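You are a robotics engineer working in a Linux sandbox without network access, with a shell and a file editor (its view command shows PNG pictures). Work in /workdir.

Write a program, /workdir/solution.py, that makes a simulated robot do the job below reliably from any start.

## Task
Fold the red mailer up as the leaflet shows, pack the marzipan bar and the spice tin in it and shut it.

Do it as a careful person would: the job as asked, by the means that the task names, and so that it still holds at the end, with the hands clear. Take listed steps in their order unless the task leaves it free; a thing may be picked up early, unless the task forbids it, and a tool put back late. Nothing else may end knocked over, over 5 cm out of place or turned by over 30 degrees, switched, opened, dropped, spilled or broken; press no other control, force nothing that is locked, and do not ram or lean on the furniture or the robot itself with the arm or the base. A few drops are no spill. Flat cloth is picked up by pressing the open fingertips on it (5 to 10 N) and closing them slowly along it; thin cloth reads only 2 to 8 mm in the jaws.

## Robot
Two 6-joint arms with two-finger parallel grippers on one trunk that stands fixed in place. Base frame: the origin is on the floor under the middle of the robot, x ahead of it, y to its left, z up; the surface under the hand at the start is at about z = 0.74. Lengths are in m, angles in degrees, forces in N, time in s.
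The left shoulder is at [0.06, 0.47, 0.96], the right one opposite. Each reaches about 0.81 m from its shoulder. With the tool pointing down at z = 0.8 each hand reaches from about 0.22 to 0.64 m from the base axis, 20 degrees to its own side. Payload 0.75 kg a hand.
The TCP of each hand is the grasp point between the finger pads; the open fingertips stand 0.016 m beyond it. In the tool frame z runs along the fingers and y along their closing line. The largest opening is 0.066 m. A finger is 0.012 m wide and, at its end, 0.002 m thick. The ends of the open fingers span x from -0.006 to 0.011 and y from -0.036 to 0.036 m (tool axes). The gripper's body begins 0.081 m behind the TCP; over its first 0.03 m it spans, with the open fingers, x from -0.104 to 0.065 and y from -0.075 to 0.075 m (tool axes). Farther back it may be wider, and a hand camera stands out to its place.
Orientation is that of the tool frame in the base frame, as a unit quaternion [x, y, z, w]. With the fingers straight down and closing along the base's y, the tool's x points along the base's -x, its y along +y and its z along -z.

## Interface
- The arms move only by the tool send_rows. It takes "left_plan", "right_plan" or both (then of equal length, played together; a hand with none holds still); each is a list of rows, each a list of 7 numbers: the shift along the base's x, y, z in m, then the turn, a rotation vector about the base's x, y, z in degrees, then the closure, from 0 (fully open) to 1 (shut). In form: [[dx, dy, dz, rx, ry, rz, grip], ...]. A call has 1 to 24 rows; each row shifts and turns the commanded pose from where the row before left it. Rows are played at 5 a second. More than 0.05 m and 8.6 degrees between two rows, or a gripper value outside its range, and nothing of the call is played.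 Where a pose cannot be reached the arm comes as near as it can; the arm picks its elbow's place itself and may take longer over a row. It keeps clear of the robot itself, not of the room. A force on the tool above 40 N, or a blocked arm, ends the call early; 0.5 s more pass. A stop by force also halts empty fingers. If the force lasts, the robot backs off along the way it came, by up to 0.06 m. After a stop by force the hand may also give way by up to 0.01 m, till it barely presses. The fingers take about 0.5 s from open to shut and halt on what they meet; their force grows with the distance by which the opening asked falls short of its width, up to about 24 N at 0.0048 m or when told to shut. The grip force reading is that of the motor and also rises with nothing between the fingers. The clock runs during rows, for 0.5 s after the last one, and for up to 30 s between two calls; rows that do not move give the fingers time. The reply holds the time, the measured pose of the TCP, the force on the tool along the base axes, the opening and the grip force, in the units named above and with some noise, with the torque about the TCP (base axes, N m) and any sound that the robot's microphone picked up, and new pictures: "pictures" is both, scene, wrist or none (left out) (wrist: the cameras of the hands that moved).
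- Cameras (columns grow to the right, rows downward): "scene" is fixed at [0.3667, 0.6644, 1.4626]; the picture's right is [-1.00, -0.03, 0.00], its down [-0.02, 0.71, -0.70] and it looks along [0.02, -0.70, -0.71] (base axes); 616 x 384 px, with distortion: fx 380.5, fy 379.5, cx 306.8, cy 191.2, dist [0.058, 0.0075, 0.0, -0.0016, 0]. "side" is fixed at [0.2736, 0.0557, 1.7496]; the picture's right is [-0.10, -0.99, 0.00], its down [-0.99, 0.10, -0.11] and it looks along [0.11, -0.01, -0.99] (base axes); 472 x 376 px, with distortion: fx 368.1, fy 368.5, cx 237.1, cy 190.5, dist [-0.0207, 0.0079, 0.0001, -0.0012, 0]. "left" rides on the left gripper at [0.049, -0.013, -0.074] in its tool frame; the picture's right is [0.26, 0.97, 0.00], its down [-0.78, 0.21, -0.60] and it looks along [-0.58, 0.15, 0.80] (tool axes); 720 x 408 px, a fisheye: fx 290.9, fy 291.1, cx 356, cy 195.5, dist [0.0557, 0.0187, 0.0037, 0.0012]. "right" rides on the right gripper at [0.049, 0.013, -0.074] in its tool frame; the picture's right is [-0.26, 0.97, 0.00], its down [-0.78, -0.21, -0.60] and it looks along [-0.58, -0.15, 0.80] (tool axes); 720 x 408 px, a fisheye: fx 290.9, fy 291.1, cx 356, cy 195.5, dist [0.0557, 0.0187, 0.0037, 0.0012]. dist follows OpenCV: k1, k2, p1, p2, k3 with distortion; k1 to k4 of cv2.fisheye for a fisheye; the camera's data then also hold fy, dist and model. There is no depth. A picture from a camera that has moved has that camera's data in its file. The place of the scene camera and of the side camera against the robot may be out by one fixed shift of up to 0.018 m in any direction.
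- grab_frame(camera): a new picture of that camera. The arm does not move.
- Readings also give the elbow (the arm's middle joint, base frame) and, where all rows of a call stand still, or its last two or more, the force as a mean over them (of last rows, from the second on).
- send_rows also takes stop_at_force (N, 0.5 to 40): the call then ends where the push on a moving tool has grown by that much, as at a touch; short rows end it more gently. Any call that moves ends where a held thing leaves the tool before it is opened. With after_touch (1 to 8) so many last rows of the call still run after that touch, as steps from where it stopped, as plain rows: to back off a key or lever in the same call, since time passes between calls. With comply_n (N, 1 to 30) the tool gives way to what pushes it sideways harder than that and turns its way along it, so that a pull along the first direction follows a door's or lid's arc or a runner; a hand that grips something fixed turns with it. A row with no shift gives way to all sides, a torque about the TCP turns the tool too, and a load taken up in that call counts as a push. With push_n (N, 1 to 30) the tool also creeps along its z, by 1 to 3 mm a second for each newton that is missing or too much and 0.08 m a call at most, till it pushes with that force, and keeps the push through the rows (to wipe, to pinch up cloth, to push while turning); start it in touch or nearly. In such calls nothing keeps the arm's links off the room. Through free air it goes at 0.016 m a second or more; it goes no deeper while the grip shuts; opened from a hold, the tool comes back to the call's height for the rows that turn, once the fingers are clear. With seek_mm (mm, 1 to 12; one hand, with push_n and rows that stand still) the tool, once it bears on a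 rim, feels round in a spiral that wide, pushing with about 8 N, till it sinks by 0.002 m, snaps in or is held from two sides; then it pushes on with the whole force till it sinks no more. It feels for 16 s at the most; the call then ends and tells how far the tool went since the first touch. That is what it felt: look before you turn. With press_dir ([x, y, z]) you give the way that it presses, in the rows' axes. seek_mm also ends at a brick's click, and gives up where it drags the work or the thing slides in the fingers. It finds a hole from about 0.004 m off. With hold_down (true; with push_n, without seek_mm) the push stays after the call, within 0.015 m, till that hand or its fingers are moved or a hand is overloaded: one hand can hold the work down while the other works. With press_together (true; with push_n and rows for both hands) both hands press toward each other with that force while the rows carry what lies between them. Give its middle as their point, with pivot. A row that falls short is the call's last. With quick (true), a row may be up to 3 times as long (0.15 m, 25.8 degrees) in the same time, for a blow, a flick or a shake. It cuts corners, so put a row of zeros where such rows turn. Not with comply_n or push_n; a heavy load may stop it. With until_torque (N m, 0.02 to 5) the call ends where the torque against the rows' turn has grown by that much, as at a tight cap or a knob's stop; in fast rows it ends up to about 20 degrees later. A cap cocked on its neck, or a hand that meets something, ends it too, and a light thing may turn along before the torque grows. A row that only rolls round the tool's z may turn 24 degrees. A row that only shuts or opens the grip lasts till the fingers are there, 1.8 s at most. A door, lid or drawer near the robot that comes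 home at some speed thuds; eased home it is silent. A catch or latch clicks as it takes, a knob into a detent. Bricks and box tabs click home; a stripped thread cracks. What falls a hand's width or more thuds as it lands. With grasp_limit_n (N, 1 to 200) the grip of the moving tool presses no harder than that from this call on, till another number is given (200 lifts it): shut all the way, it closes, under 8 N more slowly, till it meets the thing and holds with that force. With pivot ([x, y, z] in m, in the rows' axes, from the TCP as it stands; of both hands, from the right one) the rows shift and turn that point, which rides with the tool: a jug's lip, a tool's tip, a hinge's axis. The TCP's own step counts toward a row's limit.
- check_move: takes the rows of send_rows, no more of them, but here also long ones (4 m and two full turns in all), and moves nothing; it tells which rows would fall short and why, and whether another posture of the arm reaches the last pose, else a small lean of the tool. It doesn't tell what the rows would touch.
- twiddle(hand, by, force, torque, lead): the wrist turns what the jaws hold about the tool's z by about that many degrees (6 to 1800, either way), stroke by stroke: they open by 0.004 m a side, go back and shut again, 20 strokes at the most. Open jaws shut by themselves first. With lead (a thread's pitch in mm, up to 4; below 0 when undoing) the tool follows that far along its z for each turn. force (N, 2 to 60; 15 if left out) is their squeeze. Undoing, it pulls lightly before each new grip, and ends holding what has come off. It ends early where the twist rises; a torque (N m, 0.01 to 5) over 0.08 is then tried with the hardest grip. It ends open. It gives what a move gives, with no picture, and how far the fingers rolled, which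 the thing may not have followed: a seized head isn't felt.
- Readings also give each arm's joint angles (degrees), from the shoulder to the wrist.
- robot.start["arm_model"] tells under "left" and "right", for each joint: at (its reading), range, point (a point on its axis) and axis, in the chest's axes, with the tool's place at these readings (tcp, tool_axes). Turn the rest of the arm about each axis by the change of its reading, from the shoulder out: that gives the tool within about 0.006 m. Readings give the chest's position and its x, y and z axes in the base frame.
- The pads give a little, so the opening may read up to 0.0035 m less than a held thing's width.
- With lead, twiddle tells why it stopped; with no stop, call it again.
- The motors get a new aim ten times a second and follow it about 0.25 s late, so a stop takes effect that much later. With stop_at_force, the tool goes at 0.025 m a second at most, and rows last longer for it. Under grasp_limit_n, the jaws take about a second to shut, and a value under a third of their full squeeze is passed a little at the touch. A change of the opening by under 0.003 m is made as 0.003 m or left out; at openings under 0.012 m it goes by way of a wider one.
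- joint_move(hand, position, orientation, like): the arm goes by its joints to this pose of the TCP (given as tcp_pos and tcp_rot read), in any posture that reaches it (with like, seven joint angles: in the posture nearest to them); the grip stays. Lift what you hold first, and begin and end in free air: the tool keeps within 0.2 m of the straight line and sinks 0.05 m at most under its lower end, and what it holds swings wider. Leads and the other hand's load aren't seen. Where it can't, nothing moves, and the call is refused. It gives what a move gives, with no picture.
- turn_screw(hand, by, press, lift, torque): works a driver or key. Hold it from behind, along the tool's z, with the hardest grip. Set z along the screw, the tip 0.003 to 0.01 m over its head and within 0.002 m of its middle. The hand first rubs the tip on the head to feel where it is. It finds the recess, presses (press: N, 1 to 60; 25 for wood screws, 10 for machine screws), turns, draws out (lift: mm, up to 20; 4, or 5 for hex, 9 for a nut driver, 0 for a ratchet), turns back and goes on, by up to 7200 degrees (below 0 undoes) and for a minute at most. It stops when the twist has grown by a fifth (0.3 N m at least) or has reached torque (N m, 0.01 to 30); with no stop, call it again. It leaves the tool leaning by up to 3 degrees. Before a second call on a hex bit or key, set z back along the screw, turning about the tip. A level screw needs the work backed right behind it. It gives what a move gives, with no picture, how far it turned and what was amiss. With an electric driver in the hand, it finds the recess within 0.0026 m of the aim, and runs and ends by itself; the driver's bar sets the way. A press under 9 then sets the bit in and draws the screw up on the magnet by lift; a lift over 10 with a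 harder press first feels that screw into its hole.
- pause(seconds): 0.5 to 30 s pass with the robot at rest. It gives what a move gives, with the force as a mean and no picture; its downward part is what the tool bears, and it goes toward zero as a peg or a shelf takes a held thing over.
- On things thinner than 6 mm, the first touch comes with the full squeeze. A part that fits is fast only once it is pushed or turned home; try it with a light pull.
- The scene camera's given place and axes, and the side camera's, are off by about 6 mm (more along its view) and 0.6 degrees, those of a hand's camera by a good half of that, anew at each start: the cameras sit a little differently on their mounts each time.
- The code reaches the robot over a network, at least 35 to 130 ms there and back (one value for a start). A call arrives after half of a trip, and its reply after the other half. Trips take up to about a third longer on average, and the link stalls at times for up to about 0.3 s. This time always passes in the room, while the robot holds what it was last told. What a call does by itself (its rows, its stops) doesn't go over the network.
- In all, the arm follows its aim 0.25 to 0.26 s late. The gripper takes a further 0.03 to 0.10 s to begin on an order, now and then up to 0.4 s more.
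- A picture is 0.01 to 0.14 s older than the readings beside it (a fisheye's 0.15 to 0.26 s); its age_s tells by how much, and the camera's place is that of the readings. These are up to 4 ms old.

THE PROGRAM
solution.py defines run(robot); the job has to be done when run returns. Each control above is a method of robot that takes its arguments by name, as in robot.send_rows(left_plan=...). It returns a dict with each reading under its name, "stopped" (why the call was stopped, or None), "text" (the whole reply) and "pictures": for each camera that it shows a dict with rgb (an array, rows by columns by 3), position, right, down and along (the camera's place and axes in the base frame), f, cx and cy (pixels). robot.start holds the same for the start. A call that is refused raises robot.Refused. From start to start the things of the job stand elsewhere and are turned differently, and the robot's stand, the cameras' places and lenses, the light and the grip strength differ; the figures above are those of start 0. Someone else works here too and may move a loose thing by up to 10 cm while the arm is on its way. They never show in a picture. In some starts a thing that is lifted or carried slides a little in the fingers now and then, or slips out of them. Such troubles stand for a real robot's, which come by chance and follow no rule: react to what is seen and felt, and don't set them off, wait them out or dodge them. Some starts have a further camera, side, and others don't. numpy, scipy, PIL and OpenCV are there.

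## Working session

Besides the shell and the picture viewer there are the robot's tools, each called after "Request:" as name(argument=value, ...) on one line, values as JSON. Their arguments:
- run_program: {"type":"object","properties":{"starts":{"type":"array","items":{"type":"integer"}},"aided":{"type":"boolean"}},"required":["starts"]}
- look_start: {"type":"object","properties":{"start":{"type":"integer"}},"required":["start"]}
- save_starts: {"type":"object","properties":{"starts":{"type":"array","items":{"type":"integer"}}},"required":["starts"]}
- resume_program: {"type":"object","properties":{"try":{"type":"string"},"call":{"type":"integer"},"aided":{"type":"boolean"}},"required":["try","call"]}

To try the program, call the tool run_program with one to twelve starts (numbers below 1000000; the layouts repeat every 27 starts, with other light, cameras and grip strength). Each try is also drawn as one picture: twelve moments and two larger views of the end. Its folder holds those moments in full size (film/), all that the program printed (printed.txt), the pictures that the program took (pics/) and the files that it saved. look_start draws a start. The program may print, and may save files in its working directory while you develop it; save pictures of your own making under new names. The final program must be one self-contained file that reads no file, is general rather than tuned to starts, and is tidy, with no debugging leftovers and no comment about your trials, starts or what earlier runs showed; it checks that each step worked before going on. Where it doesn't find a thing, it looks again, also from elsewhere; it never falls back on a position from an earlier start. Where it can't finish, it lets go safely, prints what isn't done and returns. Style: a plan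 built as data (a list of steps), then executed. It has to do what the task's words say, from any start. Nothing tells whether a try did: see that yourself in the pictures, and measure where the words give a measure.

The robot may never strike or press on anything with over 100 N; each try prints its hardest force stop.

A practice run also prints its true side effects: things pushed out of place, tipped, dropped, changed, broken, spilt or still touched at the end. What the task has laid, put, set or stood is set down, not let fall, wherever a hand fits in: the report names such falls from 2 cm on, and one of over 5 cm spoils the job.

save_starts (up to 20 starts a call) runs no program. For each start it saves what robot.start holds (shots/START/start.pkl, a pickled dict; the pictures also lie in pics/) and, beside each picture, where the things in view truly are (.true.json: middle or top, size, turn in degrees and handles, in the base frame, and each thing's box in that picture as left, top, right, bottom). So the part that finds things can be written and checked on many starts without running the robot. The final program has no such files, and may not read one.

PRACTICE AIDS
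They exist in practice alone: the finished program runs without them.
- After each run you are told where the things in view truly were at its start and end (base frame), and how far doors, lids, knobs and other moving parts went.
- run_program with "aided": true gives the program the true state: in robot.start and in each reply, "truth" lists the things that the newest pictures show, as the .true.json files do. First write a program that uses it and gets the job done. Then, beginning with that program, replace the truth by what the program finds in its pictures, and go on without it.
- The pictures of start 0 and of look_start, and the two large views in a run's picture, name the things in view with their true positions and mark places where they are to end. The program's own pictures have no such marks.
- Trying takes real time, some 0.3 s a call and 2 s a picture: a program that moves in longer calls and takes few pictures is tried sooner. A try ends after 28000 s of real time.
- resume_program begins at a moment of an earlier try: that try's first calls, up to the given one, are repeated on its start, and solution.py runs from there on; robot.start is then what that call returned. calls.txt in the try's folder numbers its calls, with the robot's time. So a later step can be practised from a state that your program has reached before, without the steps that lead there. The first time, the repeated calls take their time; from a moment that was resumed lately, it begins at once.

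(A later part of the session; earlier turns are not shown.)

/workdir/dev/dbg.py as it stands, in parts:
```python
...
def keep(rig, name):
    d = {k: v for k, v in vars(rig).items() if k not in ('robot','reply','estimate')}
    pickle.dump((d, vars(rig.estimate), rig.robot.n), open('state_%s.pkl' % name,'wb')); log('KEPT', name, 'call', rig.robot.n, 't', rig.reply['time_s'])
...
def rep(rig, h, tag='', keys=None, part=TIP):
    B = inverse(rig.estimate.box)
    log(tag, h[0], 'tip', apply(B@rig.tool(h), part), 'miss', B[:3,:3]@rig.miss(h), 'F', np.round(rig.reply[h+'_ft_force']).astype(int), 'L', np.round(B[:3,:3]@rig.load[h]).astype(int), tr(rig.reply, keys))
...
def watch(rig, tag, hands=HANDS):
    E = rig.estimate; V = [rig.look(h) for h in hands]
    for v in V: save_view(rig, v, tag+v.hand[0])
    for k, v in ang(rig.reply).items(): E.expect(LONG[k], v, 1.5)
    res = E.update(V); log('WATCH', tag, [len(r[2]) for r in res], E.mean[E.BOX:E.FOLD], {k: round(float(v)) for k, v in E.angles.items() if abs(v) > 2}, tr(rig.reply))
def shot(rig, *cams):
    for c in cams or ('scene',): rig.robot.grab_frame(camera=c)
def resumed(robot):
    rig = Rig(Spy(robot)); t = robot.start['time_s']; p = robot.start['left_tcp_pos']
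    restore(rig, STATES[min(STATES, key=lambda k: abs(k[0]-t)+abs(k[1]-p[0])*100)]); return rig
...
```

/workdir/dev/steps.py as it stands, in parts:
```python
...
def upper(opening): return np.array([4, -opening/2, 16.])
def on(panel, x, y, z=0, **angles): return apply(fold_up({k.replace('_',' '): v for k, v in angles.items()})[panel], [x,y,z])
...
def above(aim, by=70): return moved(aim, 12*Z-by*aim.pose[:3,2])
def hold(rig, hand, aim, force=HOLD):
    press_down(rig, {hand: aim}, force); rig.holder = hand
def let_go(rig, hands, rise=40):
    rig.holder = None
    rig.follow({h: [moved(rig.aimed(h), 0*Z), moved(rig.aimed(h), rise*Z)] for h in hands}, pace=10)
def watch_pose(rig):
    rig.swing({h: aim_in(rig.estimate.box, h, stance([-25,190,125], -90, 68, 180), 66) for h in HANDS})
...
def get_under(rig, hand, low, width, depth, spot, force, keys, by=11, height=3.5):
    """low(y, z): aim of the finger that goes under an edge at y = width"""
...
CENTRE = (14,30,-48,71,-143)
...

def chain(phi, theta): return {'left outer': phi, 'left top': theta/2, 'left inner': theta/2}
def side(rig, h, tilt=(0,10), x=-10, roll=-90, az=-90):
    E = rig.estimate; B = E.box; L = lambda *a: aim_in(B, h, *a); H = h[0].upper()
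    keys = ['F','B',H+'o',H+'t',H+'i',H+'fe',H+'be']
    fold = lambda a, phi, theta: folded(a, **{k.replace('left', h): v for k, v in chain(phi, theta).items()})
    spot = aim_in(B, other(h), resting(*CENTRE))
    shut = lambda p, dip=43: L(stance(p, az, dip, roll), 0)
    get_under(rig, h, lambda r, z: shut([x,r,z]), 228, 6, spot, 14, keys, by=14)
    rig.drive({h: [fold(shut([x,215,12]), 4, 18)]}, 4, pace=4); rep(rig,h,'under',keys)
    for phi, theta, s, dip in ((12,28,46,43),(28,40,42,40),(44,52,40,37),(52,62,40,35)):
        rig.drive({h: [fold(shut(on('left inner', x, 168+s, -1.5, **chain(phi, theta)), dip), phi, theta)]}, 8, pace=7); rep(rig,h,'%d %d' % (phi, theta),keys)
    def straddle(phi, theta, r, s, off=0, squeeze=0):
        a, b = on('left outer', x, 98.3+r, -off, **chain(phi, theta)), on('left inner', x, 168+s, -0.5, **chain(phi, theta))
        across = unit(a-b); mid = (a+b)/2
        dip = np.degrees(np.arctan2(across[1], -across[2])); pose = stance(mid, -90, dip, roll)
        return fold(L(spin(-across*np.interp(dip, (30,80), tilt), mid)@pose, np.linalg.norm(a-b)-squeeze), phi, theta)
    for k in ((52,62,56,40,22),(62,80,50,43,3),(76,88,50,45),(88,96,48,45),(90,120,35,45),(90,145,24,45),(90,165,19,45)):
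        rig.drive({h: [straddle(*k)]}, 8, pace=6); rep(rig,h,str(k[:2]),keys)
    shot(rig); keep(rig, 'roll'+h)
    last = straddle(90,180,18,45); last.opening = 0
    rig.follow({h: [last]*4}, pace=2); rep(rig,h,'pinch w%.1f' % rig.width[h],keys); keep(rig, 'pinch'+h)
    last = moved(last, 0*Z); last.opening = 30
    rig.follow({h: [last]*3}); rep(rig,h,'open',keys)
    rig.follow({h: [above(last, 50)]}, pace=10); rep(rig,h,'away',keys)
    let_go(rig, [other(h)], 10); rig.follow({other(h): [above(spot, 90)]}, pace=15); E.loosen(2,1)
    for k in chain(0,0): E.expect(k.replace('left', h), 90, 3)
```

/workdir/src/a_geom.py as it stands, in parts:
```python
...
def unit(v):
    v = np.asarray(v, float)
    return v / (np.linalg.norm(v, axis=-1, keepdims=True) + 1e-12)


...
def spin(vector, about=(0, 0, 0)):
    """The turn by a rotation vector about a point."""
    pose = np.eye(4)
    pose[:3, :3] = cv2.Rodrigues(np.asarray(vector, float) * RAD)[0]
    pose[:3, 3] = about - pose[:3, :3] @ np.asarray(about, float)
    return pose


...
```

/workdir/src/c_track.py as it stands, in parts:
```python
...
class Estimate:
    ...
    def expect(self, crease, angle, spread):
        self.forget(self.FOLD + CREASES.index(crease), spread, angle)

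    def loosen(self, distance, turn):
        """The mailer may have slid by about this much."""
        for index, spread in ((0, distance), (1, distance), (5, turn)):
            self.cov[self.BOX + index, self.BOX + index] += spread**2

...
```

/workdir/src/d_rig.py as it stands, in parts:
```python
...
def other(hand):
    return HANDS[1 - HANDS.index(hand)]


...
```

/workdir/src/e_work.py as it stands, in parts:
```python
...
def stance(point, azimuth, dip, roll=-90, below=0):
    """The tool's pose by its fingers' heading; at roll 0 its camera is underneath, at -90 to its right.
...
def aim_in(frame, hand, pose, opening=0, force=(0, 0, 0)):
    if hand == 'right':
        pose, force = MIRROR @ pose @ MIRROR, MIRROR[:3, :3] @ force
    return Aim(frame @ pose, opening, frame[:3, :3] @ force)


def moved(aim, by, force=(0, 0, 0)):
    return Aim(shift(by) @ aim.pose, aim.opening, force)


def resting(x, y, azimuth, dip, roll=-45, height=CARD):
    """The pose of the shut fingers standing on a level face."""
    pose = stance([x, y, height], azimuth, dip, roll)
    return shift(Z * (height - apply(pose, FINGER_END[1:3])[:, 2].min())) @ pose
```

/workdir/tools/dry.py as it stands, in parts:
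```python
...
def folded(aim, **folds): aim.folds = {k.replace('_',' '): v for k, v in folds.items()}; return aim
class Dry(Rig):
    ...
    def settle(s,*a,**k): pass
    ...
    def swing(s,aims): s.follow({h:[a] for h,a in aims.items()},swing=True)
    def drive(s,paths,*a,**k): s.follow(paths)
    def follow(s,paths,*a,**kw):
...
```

```bash
cd /workdir && cat tools/dry.py tools/s.py tools/check.py tools/env.py tools/st.py tools/lg.sh tools/h.py tools/mk.sh tools/v.sh; ls runs | tail -5; ls start0/pics; ls shots/5 shots/5/pics
```

```text
# dry run: dry(func, box, angles, start aims) checks every aim that func(rig) passes through
exec(open('/workdir/tools/check.py').read())
def log(*a): pass
need=rep=shot=keep=watch=lambda *a,**k: None
def folded(aim, **folds): aim.folds = {k.replace('_',' '): v for k, v in folds.items()}; return aim
class Dry(Rig):
    def __init__(s, box, angles, quiet):
        s.estimate=E=Estimate({}); E.mean[E.BOX:E.BOX+2]=box[:2]; E.mean[E.BOX+5]=box[2]; s.ang=dict(angles); s.at={}; s.ims=[]; s.n=0; s.quiet=quiet; s.load={h:np.zeros(3) for h in HANDS}; s.force=dict(s.load)
        for k,v in angles.items(): E.expect(k,v,1)
        s.width={h:0 for h in HANDS}; s.moments=[]; s.bad={}; s.tags={}
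    def aimed(s,h): return s.at[h]
    def tool(s,h): return s.at[h].pose
    def miss(s,h): return np.zeros(3)
    def settle(s,*a,**k): pass
    def learn(s,*a,**k): pass
    def swing(s,aims): s.follow({h:[a] for h,a in aims.items()},swing=True)
    def drive(s,paths,*a,**k): s.follow(paths)
    def follow(s,paths,*a,**kw):
        for i in range(max(map(len,paths.values()))):
            old={} if kw.get('swing') else dict(s.at)
            for h,p in paths.items(): s.at[h]=p[min(i,len(p)-1)]; s.ang.update(getattr(s.at[h],'folds',{})); s.width[h]=s.at[h].opening
            s.n+=1; s.moments.append((s.estimate.box,dict(s.ang),dict(s.at)))
            f={short(k):round(v) for h in paths for k,v in getattr(s.at[h],'folds',{}).items()}
            tag='%d%s'%(s.n,''.join('/%d'%v for v in f.values()))
            if not s.quiet: report(tag,*s.moments[-1])
            for k,v in gaps(*s.moments[-1]).items():
                if v<(-1 if k[1][:3]=='tip' and k[2]=='table' else -9 if k[1][:3]=='tip' else 0.3 if k[1][:3]=='fin' else 10 if k[2] in('platform','leaflet') else 5): s.bad.setdefault('%s:%s/%s'%(k[0],k[1][:4],short(k[2])),[]).append((s.n,v))
            for h,pose in [(h,blend(old.get(h,a).pose@shift(TIP),a.pose@shift(TIP),t)@shift(-TIP)) for h,a in s.at.items() for t in (.2,.4,.6,.8,1)]:
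                q=backward(h,pose); d=np.linalg.norm(pose[:3,3]-WRIST*pose[:3,2]-SHOULDER[h])
                for k,v,bad in (('reach',d,d>588),('bend',q[4],q[4]<15 or q[4]>118),('roll4',q[3],abs(q[3])>165),('roll6',q[5],abs(q[5])>165),('shoulder',q[1],q[1]>75)):
                    if bad: s.bad.setdefault(h[0]+':'+k,[]).append((s.n,v))
            s.tags[s.n]=tag
def dry(func,box=(335,0,0),angles={},quiet=True,show=(),az=150,el=30,cols=4,**kw):
    r=Dry(box,angles,quiet); func(r,**kw)
    for k,v in r.bad.items():
        rows=sorted({n for n,_ in v}); runs=[[rows[0]]]
        for n in rows[1:]:
            if n==runs[-1][-1]+1: runs[-1].append(n)
            else: runs.append([n])
        print(k,'%.0f..%.0f'%(min(x for _,x in v),max(x for _,x in v)),' '.join(r.tags[u[0]]+('-'+r.tags[u[-1]] if len(u)>1 else '') for u in runs))
    if show: sheet([render(*r.moments[i-1],az=az,el=el,tag=str(i)) for i in show],cols)
    return r
exec(open('/workdir/tools/dry.py').read()); exec(open('/workdir/dev/steps.py').read()); tr=lambda *a:''; Dry.reply=None
W=dict(front=77,back=77); W['left wing']=12
EARS=dict(W,**{f'{s} {e} ear':92 for s in HANDS for e in ('front','back')})
RIGHT=dict(EARS,**{f'right {e}':90 for e in ('outer','top','inner','front ear','back ear')}); BOTH=dict(RIGHT,front=90,back=88,**{f'left {e}':90 for e in ('outer','top','inner','front ear','back ear')})
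exec(sys.argv[1])
exec(open('/workdir/tools/env.py').read())
from scipy.spatial import cKDTree
def hull(lo, hi, step):
    """lo/hi: (z, x0, x1, y0, y1) -> surface points, faces"""
    P=[]; n=max(2,int(abs(hi[0]-lo[0])/step)+1)
    for i,t in enumerate(np.linspace(0,1,n)):
        z,x0,x1,y0,y1=np.array(lo)*(1-t)+np.array(hi)*t
        xs=np.linspace(x0,x1,max(2,int(abs(x1-x0)/step)+1)); ys=np.linspace(y0,y1,max(2,int(abs(y1-y0)/step)+1))
        P+=[(x,y,z) for a,x in enumerate(xs) for b,y in enumerate(ys) if i in (0,n-1) or a in (0,len(xs)-1) or b in (0,len(ys)-1)]
    c=lambda s:[(s[1],s[3],s[0]),(s[2],s[3],s[0]),(s[2],s[4],s[0]),(s[1],s[4],s[0])]
    A,B=c(lo),c(hi)
    return np.array(P), np.array([A,B]+[[A[i],A[(i+1)%4],B[(i+1)%4],B[i]] for i in range(4)],float)
_H={}
def hand_parts(hand,w):
    key=(hand,round(w))
    if key not in _H:
        cy=-13 if hand=='left' else 13; w=w/2; D={}
        for s,n in ((1,'+'),(-1,'-')):
            D['tip'+n]=hull((16,-1,9.3,s*w,s*(w+1.5)),(6,-5,11,s*(w+.5),s*(w+5.5)),2)
            D['fing'+n]=hull((6,-5,11,s*(w+.5),s*(w+5.5)),(-55,-30,25,s*(w+4),s*(w+27)),3)
            D['base'+n]=hull((-55,-30,25,s*(w+4),s*(w+27)),(-81,-25,25,s*(w+4),s*(w+30)),4)
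        D['rail']=hull((-81,-30,30,-75,75),(-120,-30,30,-75,75),4); D['eye']=hull((-70,30,65,cy-16,cy+16),(-105,30,65,cy-16,cy+16),4)
        D['d405']=hull((-85,-104,-55,-21,21),(-140,-104,-30,-21,21),4); D['wrist']=hull((-120,-35,35,-35,35),(-225,-35,35,-35,35),6)
        _H[key]=D
    return _H[key]
def gaps(box,angles,aims,extra={}):
    poses={n:inverse(box@p) for n,p in fold_up(angles).items()}; out={}; W={}
    for h,a in aims.items():
        W[h]={k:apply(a.pose,v[0]) for k,v in hand_parts(h,a.opening).items()}
        q=backward(h,a.pose); pts=forward(h,q)[2]; d=unit(pts[3]-pts[2]); e1=unit(np.cross(d,Z)); e2=np.cross(d,e1)
        W[h]['arm']=np.array([pts[3]-d*t+28*(e1*cos(b)+e2*sin(b)) for t in range(0,300,15) for b in range(0,360,45)])
        for k,P in W[h].items():
            out[h[0],k,'table']=P[:,2].min()-TABLE; out[h[0],k,'platform']=np.maximum(P[:,0]-203,P[:,2]-832).min()
            L=apply(inverse(extra.get('leaflet',shift([645,0,740]))),P); out[h[0],k,'leaflet']=np.max([-(L[:,0]*cos(20)-L[:,2]*sin(20)),abs(L[:,1])-170,L[:,2]-240],0).min()
            for n,p in PANELS.items(): out[h[0],k,n]=(apply(poses[n],P)@p.normals.T-p.limits).max(1).min()
    if len(W)==2: out['hands','','']=cKDTree(np.vstack(list(W['left'].values()))).query(np.vstack(list(W['right'].values()))[::3])[0].min()-15
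    return out
def short(n): return ''.join(w[0].upper() if w in HANDS else w[:2] for w in n.split()) if ' ' in n else n
def report(tag,box,angles,aims,limit=5,extra={},quiet=False):
    g=gaps(box,angles,aims,extra); s=tag
    for h,a in aims.items():
        d=np.linalg.norm(a.pose[:3,3]-WRIST*a.pose[:3,2]-SHOULDER[h]); q=backward(h,a.pose)
        s+=' | %s %d%s %s'%(h[0],d,'!!' if d>590 or q[4]<12 or q[4]>120 or abs(q[5])>168 or abs(q[3])>168 or q[1]>79 else '',' '.join('%d'%x for x in q[[1,3,4,5]]))
    t=' '.join('%s:%s/%s=%d'%(k[0],k[1],short(k[2]),round(v+15*(k[0]=='hands'))) for k,v in g.items() if v<(limit if not k[1].startswith('fing') else 0.5) and (not k[1].startswith('tip') or v<-1 and k[2]!='table' and 0))
    if t or '!!' in s or not quiet: print(s,'|',t)
def render(box,angles,aims,az=-140,el=30,scale=1.15,size=(400,330),tag=''):
    F=[]
    for n,p in fold_up(angles).items(): F.append((apply(box@p,np.c_[PANELS[n].corners,np.full(len(PANELS[n].corners),1.4)]),(70,70,220)))
    for h,a in aims.items():
        for k,v in hand_parts(h,a.opening).items(): F+=[(apply(a.pose,f),(90,200,90) if k=='eye' else (200,160,100) if h=='left' else (150,150,150)) for f in v[1]]
    look=-heading(az,-el); r=unit(np.cross(look,Z)); d=np.cross(look,r); c=apply(box,[0,0,70]); im=np.full((size[1],size[0],3),255,np.uint8); zb=np.full(im.shape[:2],1e9)
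    yy,xx=np.mgrid[:size[1],:size[0]]; scale*=0.7
    for P,col in F:
        U=np.c_[(P-c)@r*scale+size[0]/2,(P-c)@d*scale+size[1]/2]; m=np.zeros(zb.shape,np.uint8); I=np.round(U).astype(np.int32); cv2.fillPoly(m,[I],1); cv2.polylines(m,[I],True,2)
        k=np.linalg.lstsq(np.c_[U,np.ones(len(U))],(P-c)@look,rcond=None)[0]; z=np.clip(k[0]*xx+k[1]*yy+k[2],((P-c)@look).min(),((P-c)@look).max()); v=(m>0)&(z<zb+0.3)
        n=unit(np.cross(P[1]-P[0],P[2]-P[1])); im[v]=np.array(col)*(0.6+0.4*abs(n@unit([.3,.5,.8]))); im[v&(m==2)]=0; zb[v]=z[v]
    cv2.putText(im,tag,(4,16),0,0.5,(0,0,0),1); return im
def sided(h,pose): return pose if h=='left' else MIRROR@pose@MIRROR
def posed(point,az,dip,roll,part=TIP): return tool_at(point,heading(az,dip),spin(heading(az,dip)*roll)[:3,:3]@heading(az,dip+90),part)
def margin(box,angles,aims,ignore=(),who=None):
    g=gaps(box,angles,aims); m={}
    for k,v in g.items():
        if who and k[0] not in (who[0],'hands'): continue
        if k[1][:3] in ('tip','fin') and (k[2] in ('table','floor') or k[2] in ignore or (k[1][:3],k[2]) in ignore): continue
        m[k]=v-(6 if k[2] in ('platform','leaflet') else 0)
    for h,a in aims.items():
        if who and h!=who: continue
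        q=backward(h,a.pose); m[h,'joints','']=min((592-np.linalg.norm(a.pose[:3,3]-WRIST*a.pose[:3,2]-SHOULDER[h]))/2,q[4]-8,125-q[4],172-abs(q[3]),172-abs(q[5]),(78-q[1])*2)
    return m
def best(f,bounds,who=None,ignore=(),n=250,seed=0,cap=14,start=None,extra=lambda p:0):
    """f(p) -> list of (box, angles, aims)"""
    rng=np.random.default_rng(seed); lo,hi=np.array(bounds,float).T
    def score(p):
        ms=[margin(*s[:3],ignore,s[3] if len(s)>3 else who) for s in f(p)]; v=np.array([x for m in ms for x in m.values()]); k=min(((x,i,k) for i,m in enumerate(ms) for k,x in m.items()))
        return -3*np.log(np.exp(-np.minimum(v,99)/3).sum()+np.exp(-cap/3))+extra(p),k
    P=[np.array(start,float)] if start is not None else [lo+(hi-lo)*rng.random(len(lo)) for _ in range(n//4)]
    b=max(((score(p),tuple(p)) for p in P),key=lambda t:t[0][0])
    for i in range(n*3//4):
        p=np.clip(np.array(b[1])+(hi-lo)*rng.normal(size=len(lo))*0.15*(1-i/n)*(rng.random(len(lo))<0.6),lo,hi); s=score(p)
        if s[0]>b[0][0]: b=(s,tuple(p))
    print(np.round(b[1]).astype(int).tolist(),'%.1f'%b[0][0],'%.1f'%b[0][1][0],b[0][1][1:]); return b[1]
def worst(scenes,ignore=(),n=7):
    m={}
    for i,s in enumerate(scenes):
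        for k,v in margin(*s[:3],ignore,s[3]).items(): m[k]=min(m.get(k,(99,0)),(v,i))
    print('; '.join('%s/%s %.0f@%d'%(k[1],short(k[2]),*v) for k,v in sorted(m.items(),key=lambda t:t[1])[:n]))
import sys, glob, pickle, time, json
sys.path.insert(0,'/workdir/tools')
for _f in sorted(glob.glob('/workdir/src/[a-y]_*.py')): exec(compile(open(_f).read(),_f,'exec'))
from load import load
np.set_printoptions(precision=2, suppress=True, linewidth=200)
def draw(E, view, eye=None, res=None, all_edges=False):
    im=view.picture['rgb'][...,::-1].copy(); eye=E.camera(view) if eye is None else eye
    if all_edges:
        for n,p in fold_up(E.angles).items():
            for u in E.pixels(view,eye,apply(E.box@p,PANELS[n].rim+Z*1.4)): cv2.circle(im,(int(round(u[0])),int(round(u[1]))),0,(255,255,255),-1)
    for u in E.outline(view,eye)[1]: cv2.circle(im,(int(round(u[0])),int(round(u[1]))),1,(0,255,255),-1)
    if res:
        for u,n,g in zip(*res[:3]): cv2.line(im,tuple(np.round(u).astype(int).tolist()),tuple(np.round(u+n*g*10).astype(int).tolist()),(0,255,0),1)
    return im[::-1,::-1].copy()
def sheet(ims,cols=2,name='out/a.png',width=1600):
    ims=list(ims)
    while len(ims)%cols: ims.append(np.zeros_like(ims[0]))
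    g=np.vstack([np.hstack(ims[i:i+cols]) for i in range(0,len(ims),cols)])
    if g.shape[1]>width: g=cv2.resize(g,None,fx=width/g.shape[1],fy=width/g.shape[1],interpolation=cv2.INTER_AREA)
    cv2.imwrite('/workdir/'+name,g)
# usage: st.py RUN:name ... -> dev/st.py with STATES
import sys,pickle,zlib,base64,glob
out={}
for a in sys.argv[1:]:
    r,n=a.split(':')
    for d in glob.glob('/workdir/runs/'+r+'*'):
        try: raw=open(f'{d}/state_{n}.pkl','rb').read()
        except OSError: continue
        c=pickle.loads(raw)[2]; H=[h for h in pickle.load(open(d+'/hist.pkl','rb')) if h[0]<=c][-1][2]
        out[(H['time_s'],H['left_tcp_pos'][0])]=base64.b64encode(zlib.compress(raw)).decode(); print(d.split('/')[-1],'call',c,'t',H['time_s'])
open('/workdir/dev/st.py','w').write('STATES = %r\n'%out)
cd /workdir; date; n=$(ls runs | tail -1 | cut -c1-3); for d in runs/${n}_*; do echo == $d; grep -v '^miss' $d/log.txt | tail -${1:-200} | cut -c1-200; tail -5 $d/printed.txt | cut -c1-200; done
import pickle,sys,glob
exec(open('/workdir/tools/env.py').read())
d=sorted(glob.glob('/workdir/runs/'+sys.argv[1]+'*'))[-1]; a,b=int(sys.argv[2]),int(sys.argv[3]); keys=sys.argv[4].split(',') if len(sys.argv)>4 else None
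import os; os.chdir('/tmp'); exec(open('/workdir/dev/dbg.py').read())
for n,c,r in pickle.load(open(d+'/hist.pkl','rb')):
    if a<=n<=b: print(n,r['time_s'],*['%s %s F%s w%.0f/%.0f'%(h[0],np.round(np.array(r[h+'_tcp_pos'])*1000-[0,0,740]).astype(int),np.round(r[h+'_ft_force']).astype(int),r[h+'_gripper_width']*1000,r[h+'_gripper_force']) for h in HANDS],tr(r,keys))
cd /workdir; cat src/[a-y]_*.py dev/dbg.py "$@" > solution.py; python3 -m py_compile solution.py
# usage: v.sh cam skip cols  -> out/a.png of last run
cd /workdir; d=$(ls -d runs/* | tail -1)
python3 - "$d" "$@" <<'P'
import cv2,numpy as np,glob,sys
d,cam,skip,cols=sys.argv[1],sys.argv[2],int(sys.argv[3]),int(sys.argv[4])
f=sorted(x for x in glob.glob(d+'/pics/*.png') if any(x.endswith(c+'.png') for c in cam.split(',')))[skip:]
ims=[]
for x in f:
    im=cv2.imread(x)
    if im.shape[1]==720: im=im[::-1,::-1]
    o=np.zeros((408,720,3),np.uint8); o[:im.shape[0],:im.shape[1]]=im[:408,:720]
    cv2.putText(o,x.split('/')[-1][:-4],(5,20),0,0.6,(0,255,255),2); ims.append(o)
while len(ims)%cols: ims.append(np.zeros_like(ims[0]))
g=np.vstack([np.hstack(ims[i:i+cols]) for i in range(0,len(ims),cols)])
if g.shape[1]>1600: g=cv2.resize(g,None,fx=1600/g.shape[1],fy=1600/g.shape[1],interpolation=cv2.INTER_AREA)
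cv2.imwrite('out/a.png',g)
P
026_start5
027_start5
028_start5
029_start5
030_start5
000_left.json
000_left.png
000_right.json
000_right.png
000_scene.json
000_scene.png
000_side.json
000_side.png
shots/5:
pics
start.pkl

shots/5/pics:
000_left.json
000_left.png
000_left.true.json
000_right.json
000_right.png
000_right.true.json
000_scene.json
000_scene.png
000_scene.true.json
000_side.json
000_side.png
000_side.true.json
```

```bash
cd /workdir && bash tools/lg.sh | tail -60; ls runs/030_start5 runs/030_start5/pics | head -80
```

```text
drag r tip [-88.7 -116.4 5.3] miss [0.5 -2.0 1.0] F [8 0 1] L [1 5 0] (424,2,741 y4 t0) 
WATCH C [57, 32] [421.2 1.4 740.0 -0.0 0.0 2.8] {'front': 79, 'back': 65, 'left front ear': -4, 'left back ear': -5, 'left wing': 14, 'right front ear': -3, 'right back ear': -5} (424,3,742 y4 t0) Lbe
KEPT C call 157 t 261.8
right back ear25 r tip [48.8 -128.2 26.6] miss [-2.9 2.5 -0.2] F [12 4 -9] L [2 3 0] (424,2,741 y4 t0) F=77.5 B=65.7 Rfe=-3.6 Rbe=43.2
right back ear55 r tip [36.5 -118.2 33.5] miss [-0.1 1.0 1.2] F [12 4 -8] L [1 2 0] (424,2,741 y4 t0) F=77.5 B=67.1 Rfe=-3.6 Rbe=63.3
right back ear90 r tip [30.7 -97.0 37.1] miss [-0.3 0.9 -0.0] F [11 4 -9] L [1 2 0] (424,2,741 y4 t0) F=77.5 B=67.1 Rfe=-3.6 Rbe=91.1
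right back ear120 r tip [36.0 -77.8 37.9] miss [-0.2 0.7 1.1] F [-8 -6 5] L [1 2 -1] (424,2,741 y4 t0) F=77.5 B=67.1 Rfe=-3.6 Rbe=121.0
right back ear145 r tip [44.9 -63.8 32.2] miss [-2.0 1.7 -0.4] F [-8 -6 5] L [1 1 0] (424,2,741 y4 t0) F=77.5 B=65.3 Rfe=-3.6 Rbe=146.6
right back ear165 r tip [56.4 -57.5 26.0] miss [-1.7 1.5 -0.8] F [-8 -6 5] L [1 1 0] (424,2,741 y4 t0) F=77.5 B=63.4 Rfe=-3.6 Rbe=166.6
top r tip [58.7 -57.1 27.9] miss [0.5 2.0 1.2] F [3 3 -7] L [-1 -1 1] (424,2,741 y4 t0) F=77.5 B=63.4 Rfe=-3.6 Rbe=168.8
rest r tip [35.0 -137.7 78.4] miss [1.4 -0.7 0.2] F [11 6 -7] L [0 0 0] (424,2,741 y4 t0) F=77.5 B=63.4 Rfe=-3.6 Rbe=88.9
right front ear25 r tip [-47.7 -130.1 24.3] miss [-2.1 0.5 -0.5] F [-9 -4 4] L [1 0 0] (424,2,741 y4 t0) F=91.2 B=63.4 Rfe=19.4 Rbe=88.9
right front ear55 r tip [-28.7 -120.1 26.9] miss [1.0 -0.9 0.2] F [-9 -5 5] L [0 0 1] (424,2,741 y4 t0) F=89.7 B=63.4 Rfe=53.3 Rbe=88.9
right front ear90 r tip [-22.0 -98.2 29.7] miss [1.2 -0.3 -0.3] F [-8 -6 4] L [-1 1 1] (424,2,741 y4 t0) F=82.3 B=63.4 Rfe=89.7 Rbe=88.9
right front ear120 r tip [-28.5 -79.2 30.6] miss [-0.2 -0.7 -0.3] F [-7 -6 4] L [-1 1 1] (424,2,741 y4 t0) F=70.1 B=63.4 Rfe=123.6 Rbe=88.9
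right front ear145 r tip [-40.4 -64.5 29.8] miss [-0.8 1.1 0.4] F [-7 -6 5] L [-1 1 1] (424,2,741 y4 t0) F=65.9 B=63.4 Rfe=152.8 Rbe=88.9
right front ear165 r tip [-51.9 -57.9 27.2] miss [0.1 1.1 0.8] F [-7 -6 5] L [-1 0 1] (424,2,741 y4 t0) F=63.8 B=63.4 Rfe=172.0 Rbe=88.9
top r tip [-54.0 -59.4 25.2] miss [-2.0 -0.4 -1.2] F [4 2 3] L [0 1 1] (424,2,741 y4 t0) F=57.9 B=63.4 Rfe=172.0 Rbe=88.9
rest r tip [-24.5 -137.0 72.0] miss [0.9 0.0 0.4] F [9 6 -7] L [0 0 0] (424,2,741 y3 t0) F=61.2 B=63.4 Rfe=91.8 Rbe=88.9
WATCH earsright [56, 67] [423.8 0.5 740.0 -0.0 0.0 3.3] {'front': 79, 'back': 66, 'left front ear': -4, 'left back ear': -4, 'left wing': 14, 'right front ear': 92, 'right back ear': 89} (425,2,741 y4
KEPT earsright call 193 t 314.1
left back ear25 l tip [49.5 129.1 26.0] miss [-2.0 -1.6 -0.7] F [12 -3 -10] L [1 -2 0] (426,3,741 y3 t0) F=61.3 B=66.3 Lfe=-3.5 Lbe=38.2
left back ear55 l tip [36.4 119.1 32.8] miss [0.0 -0.1 0.6] F [11 -4 -8] L [1 -3 0] (426,3,741 y3 t0) F=61.3 B=67.4 Lfe=-3.5 Lbe=58.7
left back ear90 l tip [29.9 97.1 37.6] miss [-0.9 -0.8 0.6] F [10 -4 -8] L [1 -2 0] (426,3,741 y3 t0) F=61.3 B=67.4 Lfe=-3.5 Lbe=88.7
left back ear120 l tip [35.3 77.4 36.3] miss [-0.7 -1.1 -0.3] F [-8 5 5] L [2 -2 0] (426,3,741 y3 t0) F=61.3 B=67.4 Lfe=-3.5 Lbe=121.7
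left back ear145 l tip [45.0 64.2 32.2] miss [-1.6 -1.3 -0.3] F [-7 6 6] L [2 -2 0] (426,3,741 y3 t0) F=61.3 B=63.1 Lfe=-3.5 Lbe=147.5
left back ear165 l tip [57.0 57.7 27.3] miss [-1.0 -1.4 0.5] F [-8 5 6] L [2 -1 0] (426,3,741 y3 t0) F=61.3 B=61.5 Lfe=-3.5 Lbe=169.1
top l tip [58.3 57.9 27.1] miss [0.4 -1.1 0.4] F [-6 4 5] L [0 1 1] (426,3,741 y3 t0) F=61.3 B=61.5 Lfe=-3.5 Lbe=171.1
rest l tip [34.5 137.4 77.3] miss [1.2 0.4 -0.8] F [10 -5 -6] L [0 0 0] (426,3,741 y3 t0) F=61.3 B=61.4 Lfe=-3.5 Lbe=90.3
left front ear25 l tip [-48.3 128.1 24.4] miss [-2.5 -2.5 -0.4] F [-6 5 4] L [1 -5 -2] (427,0,741 y5 t0) F=65.5 B=62.2 Lfe=36.7 Lbe=90.2
left front ear55 l tip [-33.2 116.5 26.3] miss [-3.3 -2.7 -0.4] F [-8 4 6] L [3 -4 -2] (427,0,741 y5 t0) F=71.6 B=62.2 Lfe=57.1 Lbe=90.2
left front ear90 l tip [-21.9 98.2 30.2] miss [1.4 0.3 0.1] F [-7 5 4] L [1 -3 -1] (427,0,741 y5 t0) F=72.2 B=62.2 Lfe=84.6 Lbe=90.2
left front ear120 l tip [-28.4 78.3 31.5] miss [-0.0 -0.2 0.5] F [-8 5 4] L [0 -2 1] (427,0,741 y5 t0) F=72.1 B=62.2 Lfe=114.3 Lbe=90.2
left front ear145 l tip [-38.0 65.9 29.6] miss [1.8 0.4 0.1] F [-7 6 5] L [-1 -1 1] (427,0,741 y5 t0) F=67.5 B=62.2 Lfe=139.7 Lbe=90.2
left front ear165 l tip [-52.1 57.9 26.8] miss [0.0 -1.2 0.5] F [-6 6 5] L [-1 0 1] (427,0,741 y5 t0) F=63.9 B=62.2 Lfe=165.9 Lbe=90.2
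top l tip [-55.0 59.9 25.2] miss [-2.9 0.8 -1.1] F [3 -2 2] L [0 -2 1] (427,0,741 y5 t0) F=63.6 B=62.2 Lfe=170.8 Lbe=90.2
rest l tip [-25.6 136.6 71.8] miss [-0.1 -0.4 0.0] F [7 -5 -8] L [0 0 0] (427,0,741 y5 t0) F=63.5 B=62.2 Lfe=89.0 Lbe=90.2
WATCH earsleft [66, 65] [426.9 -0.5 740.0 -0.0 0.0 4.5] {'front': 79, 'back': 66, 'left front ear': 89, 'left back ear': 90, 'left wing': 14, 'right front ear': 92, 'right back ear': 89} (428,1,741 y5
KEPT earsleft call 229 t 366.9
tipped r tip [-8.3 -235.3 7.0] miss [1.7 0.7 2.5] F [-9 -4 12] L [0 0 0] (429,1,754 y5 t13) B=62.2 Ro=0.1 Rt=0.5 Ri=-0.0 Rfe=91.6 Rbe=88.7
in r tip [-7.6 -225.0 5.1] miss [2.4 -3.0 1.6] F [-8 -5 11] L [0 0 0] (430,2,754 y5 t13) B=62.2 Ro=0.0 Rt=0.4 Ri=-0.0 Rfe=91.6 Rbe=88.7
rested r tip [-7.0 -223.5 5.1] miss [3.0 -1.5 1.6] F [-4 -4 9] L [0 0 0] (430,3,754 y5 t12) F=63.5 B=62.1 Ro=0.1 Rt=0.4 Ri=-0.0 Rfe=91.6
held r tip [-6.7 -223.2 5.0] miss [3.3 -1.2 1.5] F [-4 -2 7] L [0 0 0] (429,5,741 y5 t0) F=63.9 B=62.5 Ro=3.4 Rt=1.5 Ri=1.2 Rfe=91.6 Rbe=88.7
under r tip [-7.5 -223.1 9.1] miss [2.5 -8.1 -2.9] F [8 -2 -9] L [0 3 1] (429,5,741 y5 t0) F=63.9 B=62.5 Ro=4.0 Rt=2.6 Ri=2.3 Rfe=91.6 Rbe=88.7
12 28 r tip [-10.0 -202.5 44.6] miss [-0.0 0.5 -0.2] F [3 -3 -6] L [0 4 0] (429,5,741 y5 t0) F=63.9 B=62.5 Ro=2.0 Rt=28.8 Ri=17.3 Rfe=91.6 Rbe=88.7
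28 40 r tip [-11.8 -174.2 72.4] miss [-1.8 2.6 -1.4] F [-2 -3 -8] L [-2 0 3] (430,5,741 y5 t0) F=63.9 B=62.5 Ro=22.2 Rt=33.9 Ri=12.9 Rfe=91.6 Rbe=88.7
44 52 r tip [-8.7 -142.9 92.8] miss [1.3 1.8 1.2] F [0 -2 -6] L [-2 -1 2] (430,5,741 y5 t0) F=63.9 B=62.5 Ro=45.1 Rt=32.7 Ri=12.2 Rfe=91.6 Rbe=88.7
52 62 r tip [-10.2 -123.7 95.1] miss [-0.2 0.6 -0.3] F [-8 -6 4] L [-2 -1 3] (430,5,741 y5 t0) F=63.9 B=62.5 Ro=58.6 Rt=30.2 Ri=10.9 Rfe=91.6 Rbe=88.7
(52, 62) r tip [-10.4 -137.2 62.1] miss [-0.4 0.1 -0.9] F [-8 -3 6] L [-1 0 3] (430,5,741 y5 t0) F=63.9 B=62.5 Ro=61.9 Rt=25.0 Ri=8.6 Rfe=91.6 Rbe=88.7
(62, 80) r tip [-9.4 -109.1 68.6] miss [0.6 0.6 1.0] F [1 -2 -7] L [-2 -1 2] (430,5,741 y5 t0) F=63.9 B=62.5 Ro=81.4 Rt=25.0 Ri=8.5 Rfe=91.6 Rbe=88.7
(76, 88) r tip [-9.2 -88.3 67.7] miss [0.8 1.3 1.6] F [1 -1 -3] L [-3 -2 0] (430,5,741 y5 t0) F=64.0 B=62.5 Ro=97.9 Rt=30.9 Ri=10.6 Rfe=108.4 Rbe=107.6
(88, 96) r tip [-9.0 -78.5 57.8] miss [1.0 -2.5 -0.7] F [-9 -11 7] L [-2 -1 0] (430,5,741 y5 t0) F=63.8 B=63.1 Ro=103.0 Rt=56.7 Ri=18.5 Rfe=127.3 Rbe=122.1
(90, 120) r tip [-5.9 -70.9 54.5] miss [4.1 5.2 12.9] F [-9 -13 18] L [-1 0 -7] (430,5,741 y5 t0) F=63.2 B=63.2 Ro=103.7 Rt=51.1 Ri=39.0 Rfe=128.8 Rbe=122.4
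   TEXT stops so far: 1, the hardest at 42 N
   TEXT stopped in row 3 (right hand): the force on the tool passed its limit at 42 N (the readings are from after the stop); the commanded pose is now the measured one
    self.send({hand: own[first:first + rows] for hand, own in stations.items()})
    ~~~~~~~~~^^^^^^^^^^^^^^^^^^^^^^^^^^^^^^^^^^^^^^^^^^^^^^^^^^^^^^^^^^^^^^^^^^^
  File "solution.py", line 560, in send
    raise Trouble(f"a move was stopped ({self.reply['stopped']})")
<run_path>.Trouble: a move was stopped (stopped in row 3 (right hand): the force on the tool passed its limit at 42 N (the readings are from after the stop); the commanded pose is now the measured one
runs/030_start5:
calls.txt
film
film.png
hist.pkl
log.txt
pics
printed.txt
solution.py
state_C.pkl
state_earsleft.pkl
state_earsright.pkl
state_walls.pkl
view_146_wallsl.pkl
view_146_wallsr.pkl
view_157_Cl.pkl
view_157_Cr.pkl
view_193_earsrightl.pkl
view_193_earsrightr.pkl
view_229_earsleftl.pkl
view_229_earsleftr.pkl

runs/030_start5/pics:
144_right.json
144_right.png
170_scene.json
170_scene.png
179_left.json
179_left.png
180_right.json
180_right.png
191_left.json
191_left.png
192_right.json
192_right.png
226_scene.json
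226_scene.png
230_left.json
230_left.png
231_right.json
231_right.png
264_scene.json
264_scene.png
268_left.json
268_left.png
269_right.json
269_right.png
```

```bash
cd /workdir && python3 - <<'P'
s=open('dev/steps.py').read()
i=s.index('def chain(')
s=s[:i]+'''def chain(phi, theta):
    top = min(theta*0.6, 90)
    return {'left outer': phi, 'left top': top, 'left inner': theta-top}
def knee(rig, h, x=-25, roll=-90, az=-90, SP=(1,-110,-85,53,180), top=142):
    E = rig.estimate; B = E.box; L = lambda *a: aim_in(B, h, *a); H = h[0].upper()
    keys = ['F','B',H+'o',H+'t',H+'i',H+'fe',H+'be']
    fold = lambda a, phi, theta: folded(a, **{k.replace('left', h): v for k, v in chain(phi, theta).items()})
    spot = aim_in(B, other(h), resting(*SP))
    shut = lambda p, dip=43: L(stance(p, az, dip, roll), 0)
    get_under(rig, h, lambda r, z: shut([x,r,z]), 228, 8, spot, 14, keys, by=14)
    at = lambda theta, s, x, dip: fold(shut(on('left inner', x, 168+s, -1.5, **chain(0, theta)), dip), 0, theta)
    K = [(14,50,x,43),(30,48,x,43),(50,46,-15,43),(75,45,-5,43),(100,45,0,45),(125,45,0,48),(top,45,0,50)]
    for k in K+K[-1:]:
        rig.drive({h: [at(*k)]}, 8, pace=6); rep(rig,h,'knee %d' % k[0],keys)
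    rig.follow({h: [at(*K[4]), at(*K[3]), fold(at(50,45,0,45),0,65), moved(at(45,45,0,45), 25*Z)]}, pace=10); rep(rig,h,'rest',keys)
    let_go(rig, [other(h)], 5); rig.follow({other(h): [above(spot, 100)]}, pace=15)
    for k, v in chain(0,65).items(): E.expect(k.replace('left', h), v, 6)
    E.loosen(2,1)
def side(rig, h, tilt=(0,10), x=-5, roll=-90, az=-90):
    E = rig.estimate; B = E.box; L = lambda *a: aim_in(B, h, *a); H = h[0].upper()
    keys = ['F','B',H+'o',H+'t',H+'i',H+'fe',H+'be']
    fold = lambda a, phi, theta: folded(a, **{k.replace('left', h): v for k, v in chain(phi, theta).items()})
    spot = aim_in(B, other(h), resting(*CENTRE))
    def straddle(phi, theta, r, s, off=0):
        a, b = on('left outer', x, 98.3+r, -off, **chain(phi, theta)), on('left inner', x, 168+s, -0.5, **chain(phi, theta))
        a[2] = max(a[2], 3.5); across = unit(a-b); mid = (a+b)/2
        dip = np.degrees(np.arctan2(across[1], -across[2])); pose = stance(mid, -90, dip, roll)
        return fold(L(spin(-across*np.interp(dip, (50,80), tilt), mid)@pose, np.linalg.norm(a-b)), phi, theta)
    start = fold(moved(straddle(0,140,68,42), B[:3,:3]@[0,(55 if h == 'left' else -55),8]), 0, 65)
    rig.swing({other(h): above(spot, 90), h: above(start, 40)}); hold(rig, other(h), spot, 14)
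    rig.follow({h: [start]}, pace=10); rig.settle([h])
    for k in ((0,140,72,42),(15,128,58,42),(35,110,56,42),(60,88,55,43),(80,72,55,44),(89,68,55,44),(90,95,50,45),(90,120,35,45),(90,145,24,45),(90,165,19,45)):
        rig.drive({h: [straddle(*k)]}, 8, pace=6); rep(rig,h,str(k[:2]),keys)
    shot(rig); keep(rig, 'roll'+h)
    last = straddle(90,180,18,45); last.opening = 0
    rig.follow({h: [last]*4}, pace=2); rep(rig,h,'pinch w%.1f' % rig.width[h],keys); keep(rig, 'pinch'+h)
    last = moved(last, 0*Z); last.opening = 30
    rig.follow({h: [last]*3}); rep(rig,h,'open',keys)
    rig.follow({h: [above(last, 50)]}, pace=10); rep(rig,h,'away',keys)
    let_go(rig, [other(h)], 10); rig.follow({other(h): [above(spot, 90)]}, pace=15); E.loosen(2,1)
    for k in chain(0,0): E.expect(k.replace('left', h), 90, 3)
'''
open('dev/steps.py','w').write(s)
P
python3 tools/s.py "
A=dict(EARS,front=63,back=63)
dry(knee,(425,0,4),A,show=(2,6,12,18,20,22),h='right',az=-160,cols=3)
print()
r=dry(side,(425,0,4),A,h='right')
for i,m in enumerate(r.moments[9:20]): print(i+10, round(m[2]['right'].opening), np.round(m[2]['right'].pose[:3,2],2), np.round(backward('right',m[2]['right'].pose)))
"
```

```text
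l:fing/lid -1..-1 4-7
l:fing/tuck -1..-1 5-6
l:base/tuck 1..1 5-6
l:rail/front 5..5 13-30
l:shoulder 75..75 13-31
r:fing/Rin -1..0 18/0/8/6-20/0/30/20

r:fing/Rin -1..-1 9/0/39/26 20/90/90/90-23/90/90/90
hands:/ 0..2 18/90/87/58-26
r:fing/Rfrea 0..0 20/90/90/90-23/90/90/90
r:fing/Rto -1..-1 20/90/90/90-23/90/90/90
r:fing/Rou -1..-1 20/90/90/90-23/90/90/90
10 51 [-0.04  0.64 -0.77] [ 25.  50.  91.  63.  42. -28.]
11 46 [-0.06  0.79 -0.61] [ 23.  52.  92.  78.  50. -43.]
12 48 [-0.05  0.78 -0.62] [ 24.  50.  92.  76.  49. -39.]
13 52 [-0.05  0.73 -0.68] [ 28.  47.  89.  69.  46. -28.]
14 55 [-0.05  0.65 -0.76] [ 32.  46.  84.  57.  43. -13.]
15 56 [-0.01  0.58 -0.82] [36. 46. 81. 47. 41. -1.]
16 54 [ 0.12  0.28 -0.95] [44. 48. 74. 10. 42. 35.]
17 49 [ 0.15  0.2  -0.97] [46. 50. 73.  2. 42. 42.]
18 36 [ 0.17  0.11 -0.98] [47. 53. 71. -4. 45. 46.]
19 22 [ 0.17  0.06 -0.98] [48. 54. 70. -7. 47. 48.]
20 0 [ 0.17  0.01 -0.98] [48. 55. 69. -9. 50. 50.]
```

View /workdir/out/a.png

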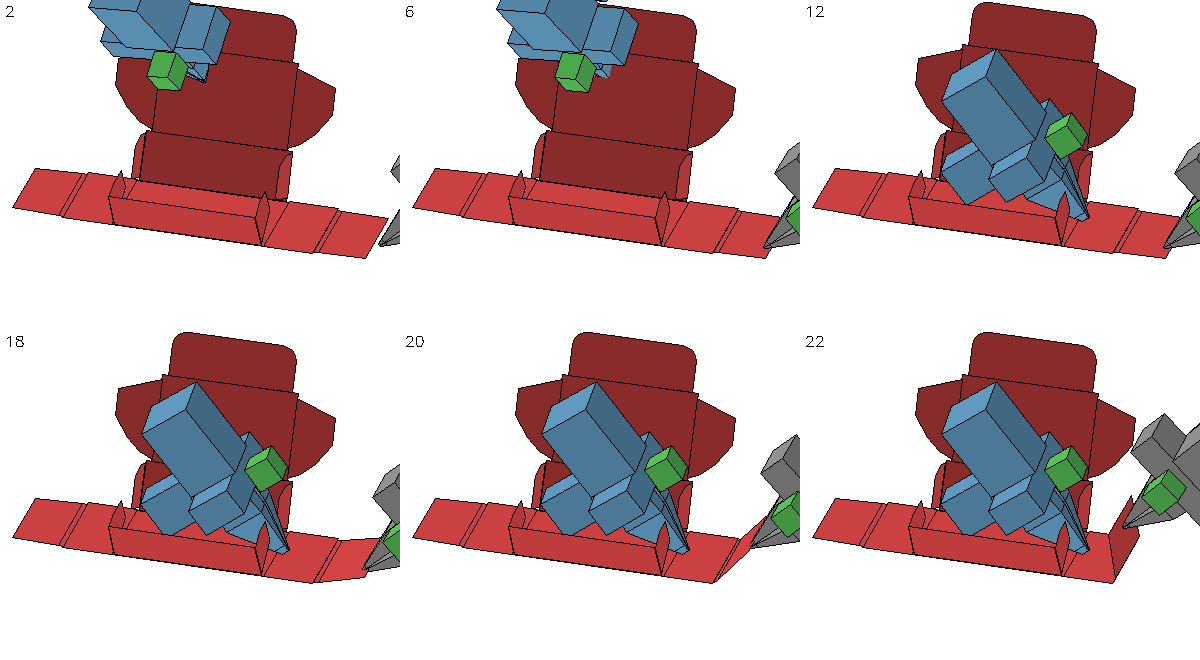

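```bash
cd /workdir && cat > dev/x4.py <<'P'
def run(robot):
    rig = resumed(robot); rig.estimate.expect('front', 63, 3); rig.estimate.expect('back', 63, 3)
    knee(rig, 'right'); shot(rig); keep(rig, 'kneeright'); side(rig, 'right'); watch_pose(rig); watch(rig, 'right'); keep(rig, 'right')
P
python3 tools/st.py 030:earsleft; bash tools/mk.sh dev/st.py dev/steps.py dev/x4.py
```

```text
030_start5 call 229 t 366.9
```

Request:
resume_program(try="030_start5", call=229, aided=true)

```text
start 5: the program ran to its end; ended at 449 s after 53 calls; force stops 0; side effects: none; picture: runs/031_start5/film.png
truly, at the start (base frame, m): red mailer middle [0.318, -0.026, 0.741], turned -97.0 degrees; marzipan bar middle [0.429, 0.366, 0.749], turned -18.0 degrees; red mailer inside top [0.322, -0.026, 0.743], turned -97.0 degrees; spice tin middle [0.493, -0.297, 0.749], turned 163.0 degrees; red mailer left wall top middle [0.337, 0.138, 0.741], turned to 0.0 degrees (shut 90.0, open 0.0); red mailer left outer wall middle [0.333, 0.103, 0.741], turned to -0.0 degrees (shut 90.0, open 0.0); red mailer left inner wall middle [0.341, 0.172, 0.741], turned to 0.0 degrees (shut 90.0, open 0.0); red mailer left front ear middle [0.246, 0.104, 0.741], turned to -0.0 degrees (shut 90.0, open 0.0); red mailer left back ear middle [0.418, 0.083, 0.741], turned to 0.0 degrees (shut 90.0, open 0.0); red mailer front wall middle [0.231, -0.015, 0.741], turned to 0.0 degrees (shut 90.0, open 0.0); red mailer back wall middle [0.405, -0.036, 0.741], turned to -0.0 degrees (shut 90.0, open 0.0); red mailer left lid wing middle [0.504, 0.063, 0.741], turned to 0.0 degrees (shut 90.0, open 0.0); red mailer right outer wall middle [0.302, -0.155, 0.741], turned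 to -0.0 degrees (shut 90.0, open 0.0); red mailer right wall top middle [0.298, -0.189, 0.741], turned to 0.0 degrees (shut 90.0, open 0.0); red mailer right inner wall middle [0.294, -0.223, 0.741], turned to 0.0 degrees (shut 90.0, open 0.0); red mailer right back ear middle [0.389, -0.155, 0.741], turned to 0.0 degrees (shut 90.0, open 0.0)
truly, at the end (base frame, m): red mailer middle [0.432, 0.005, 0.741], turned -85.0 degrees; marzipan bar middle [0.429, 0.366, 0.749], turned -18.0 degrees; red mailer inside top [0.436, 0.005, 0.743], turned -85.0 degrees; spice tin middle [0.493, -0.297, 0.749], turned 163.0 degrees; red mailer right inner wall middle [0.446, -0.168, 0.777], turned to 2.0 degrees (shut 90.0, open 0.0); red mailer left inner wall middle [0.415, 0.204, 0.742], turned to -0.0 degrees (shut 90.0, open 0.0); red mailer right wall top middle [0.445, -0.157, 0.745], turned to 68.9 degrees (shut 90.0, open 0.0); red mailer left front ear middle [0.378, 0.096, 0.779], turned to 88.8 degrees (shut 90.0, open 0.0); red mailer left wall top middle [0.418, 0.169, 0.742], turned to 0.3 degrees (shut 90.0, open 0.0); red mailer right front ear middle [0.393, -0.094, 0.779], turned to 87.7 degrees (shut 90.0, open 0.0); red mailer left outer wall middle [0.421, 0.135, 0.742], turned to 0.1 degrees (shut 90.0, open 0.0); red mailer right outer wall middle [0.442, -0.124, 0.742], turned to 0.0 degrees (shut 90.0, open 0.0); red mailer left back ear middle [0.472, 0.104, 0.78], turned to 90.1 degrees (shut 90.0, open 0.0); red mailer right back ear middle [0.488, -0.086, 0.78], turned to 88.7 degrees (shut 90.0, open 0.0); red mailer left lid wing middle [0.529, 0.123, 0.849], turned to 14.2 degrees (shut 90.0, open 0.0); red mailer right lid wing middle [0.552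, -0.096, 0.846], turned to 0.2 degrees (shut 90.0, open 0.0)
truly, parts that move: red mailer left wall top turns from 90 (shut) to 0 (open) degrees: 0 at the start, 0 to 0.4 on the way, 0.3 at the end; red mailer left outer wall turns from 90 (shut) to 0 (open) degrees: -0 at the start, -0 to 0.6 on the way, 0.1 at the end; red mailer left inner wall turns from 90 (shut) to 0 (open) degrees: 0 at the start, 0 to 0 on the way, -0 at the end; red mailer left front ear turns from 90 (shut) to 0 (open) degrees: -0 at the start, -17.3 to 170.8 on the way, 88.8 at the end; red mailer left back ear turns from 90 (shut) to 0 (open) degrees: 0 at the start, -5.6 to 171.1 on the way, 90.1 at the end; red mailer front wall turns from 90 (shut) to 0 (open) degrees: 0 at the start, 0 to 142.9 on the way, 65.2 at the end; red mailer back wall turns from 90 (shut) to 0 (open) degrees: -0 at the start, -0 to 78.5 on the way, 62.5 at the end; red mailer left lid wing turns from 90 (shut) to 0 (open) degrees: 0 at the start, 0 to 14.4 on the way, 14.2 at the end
```

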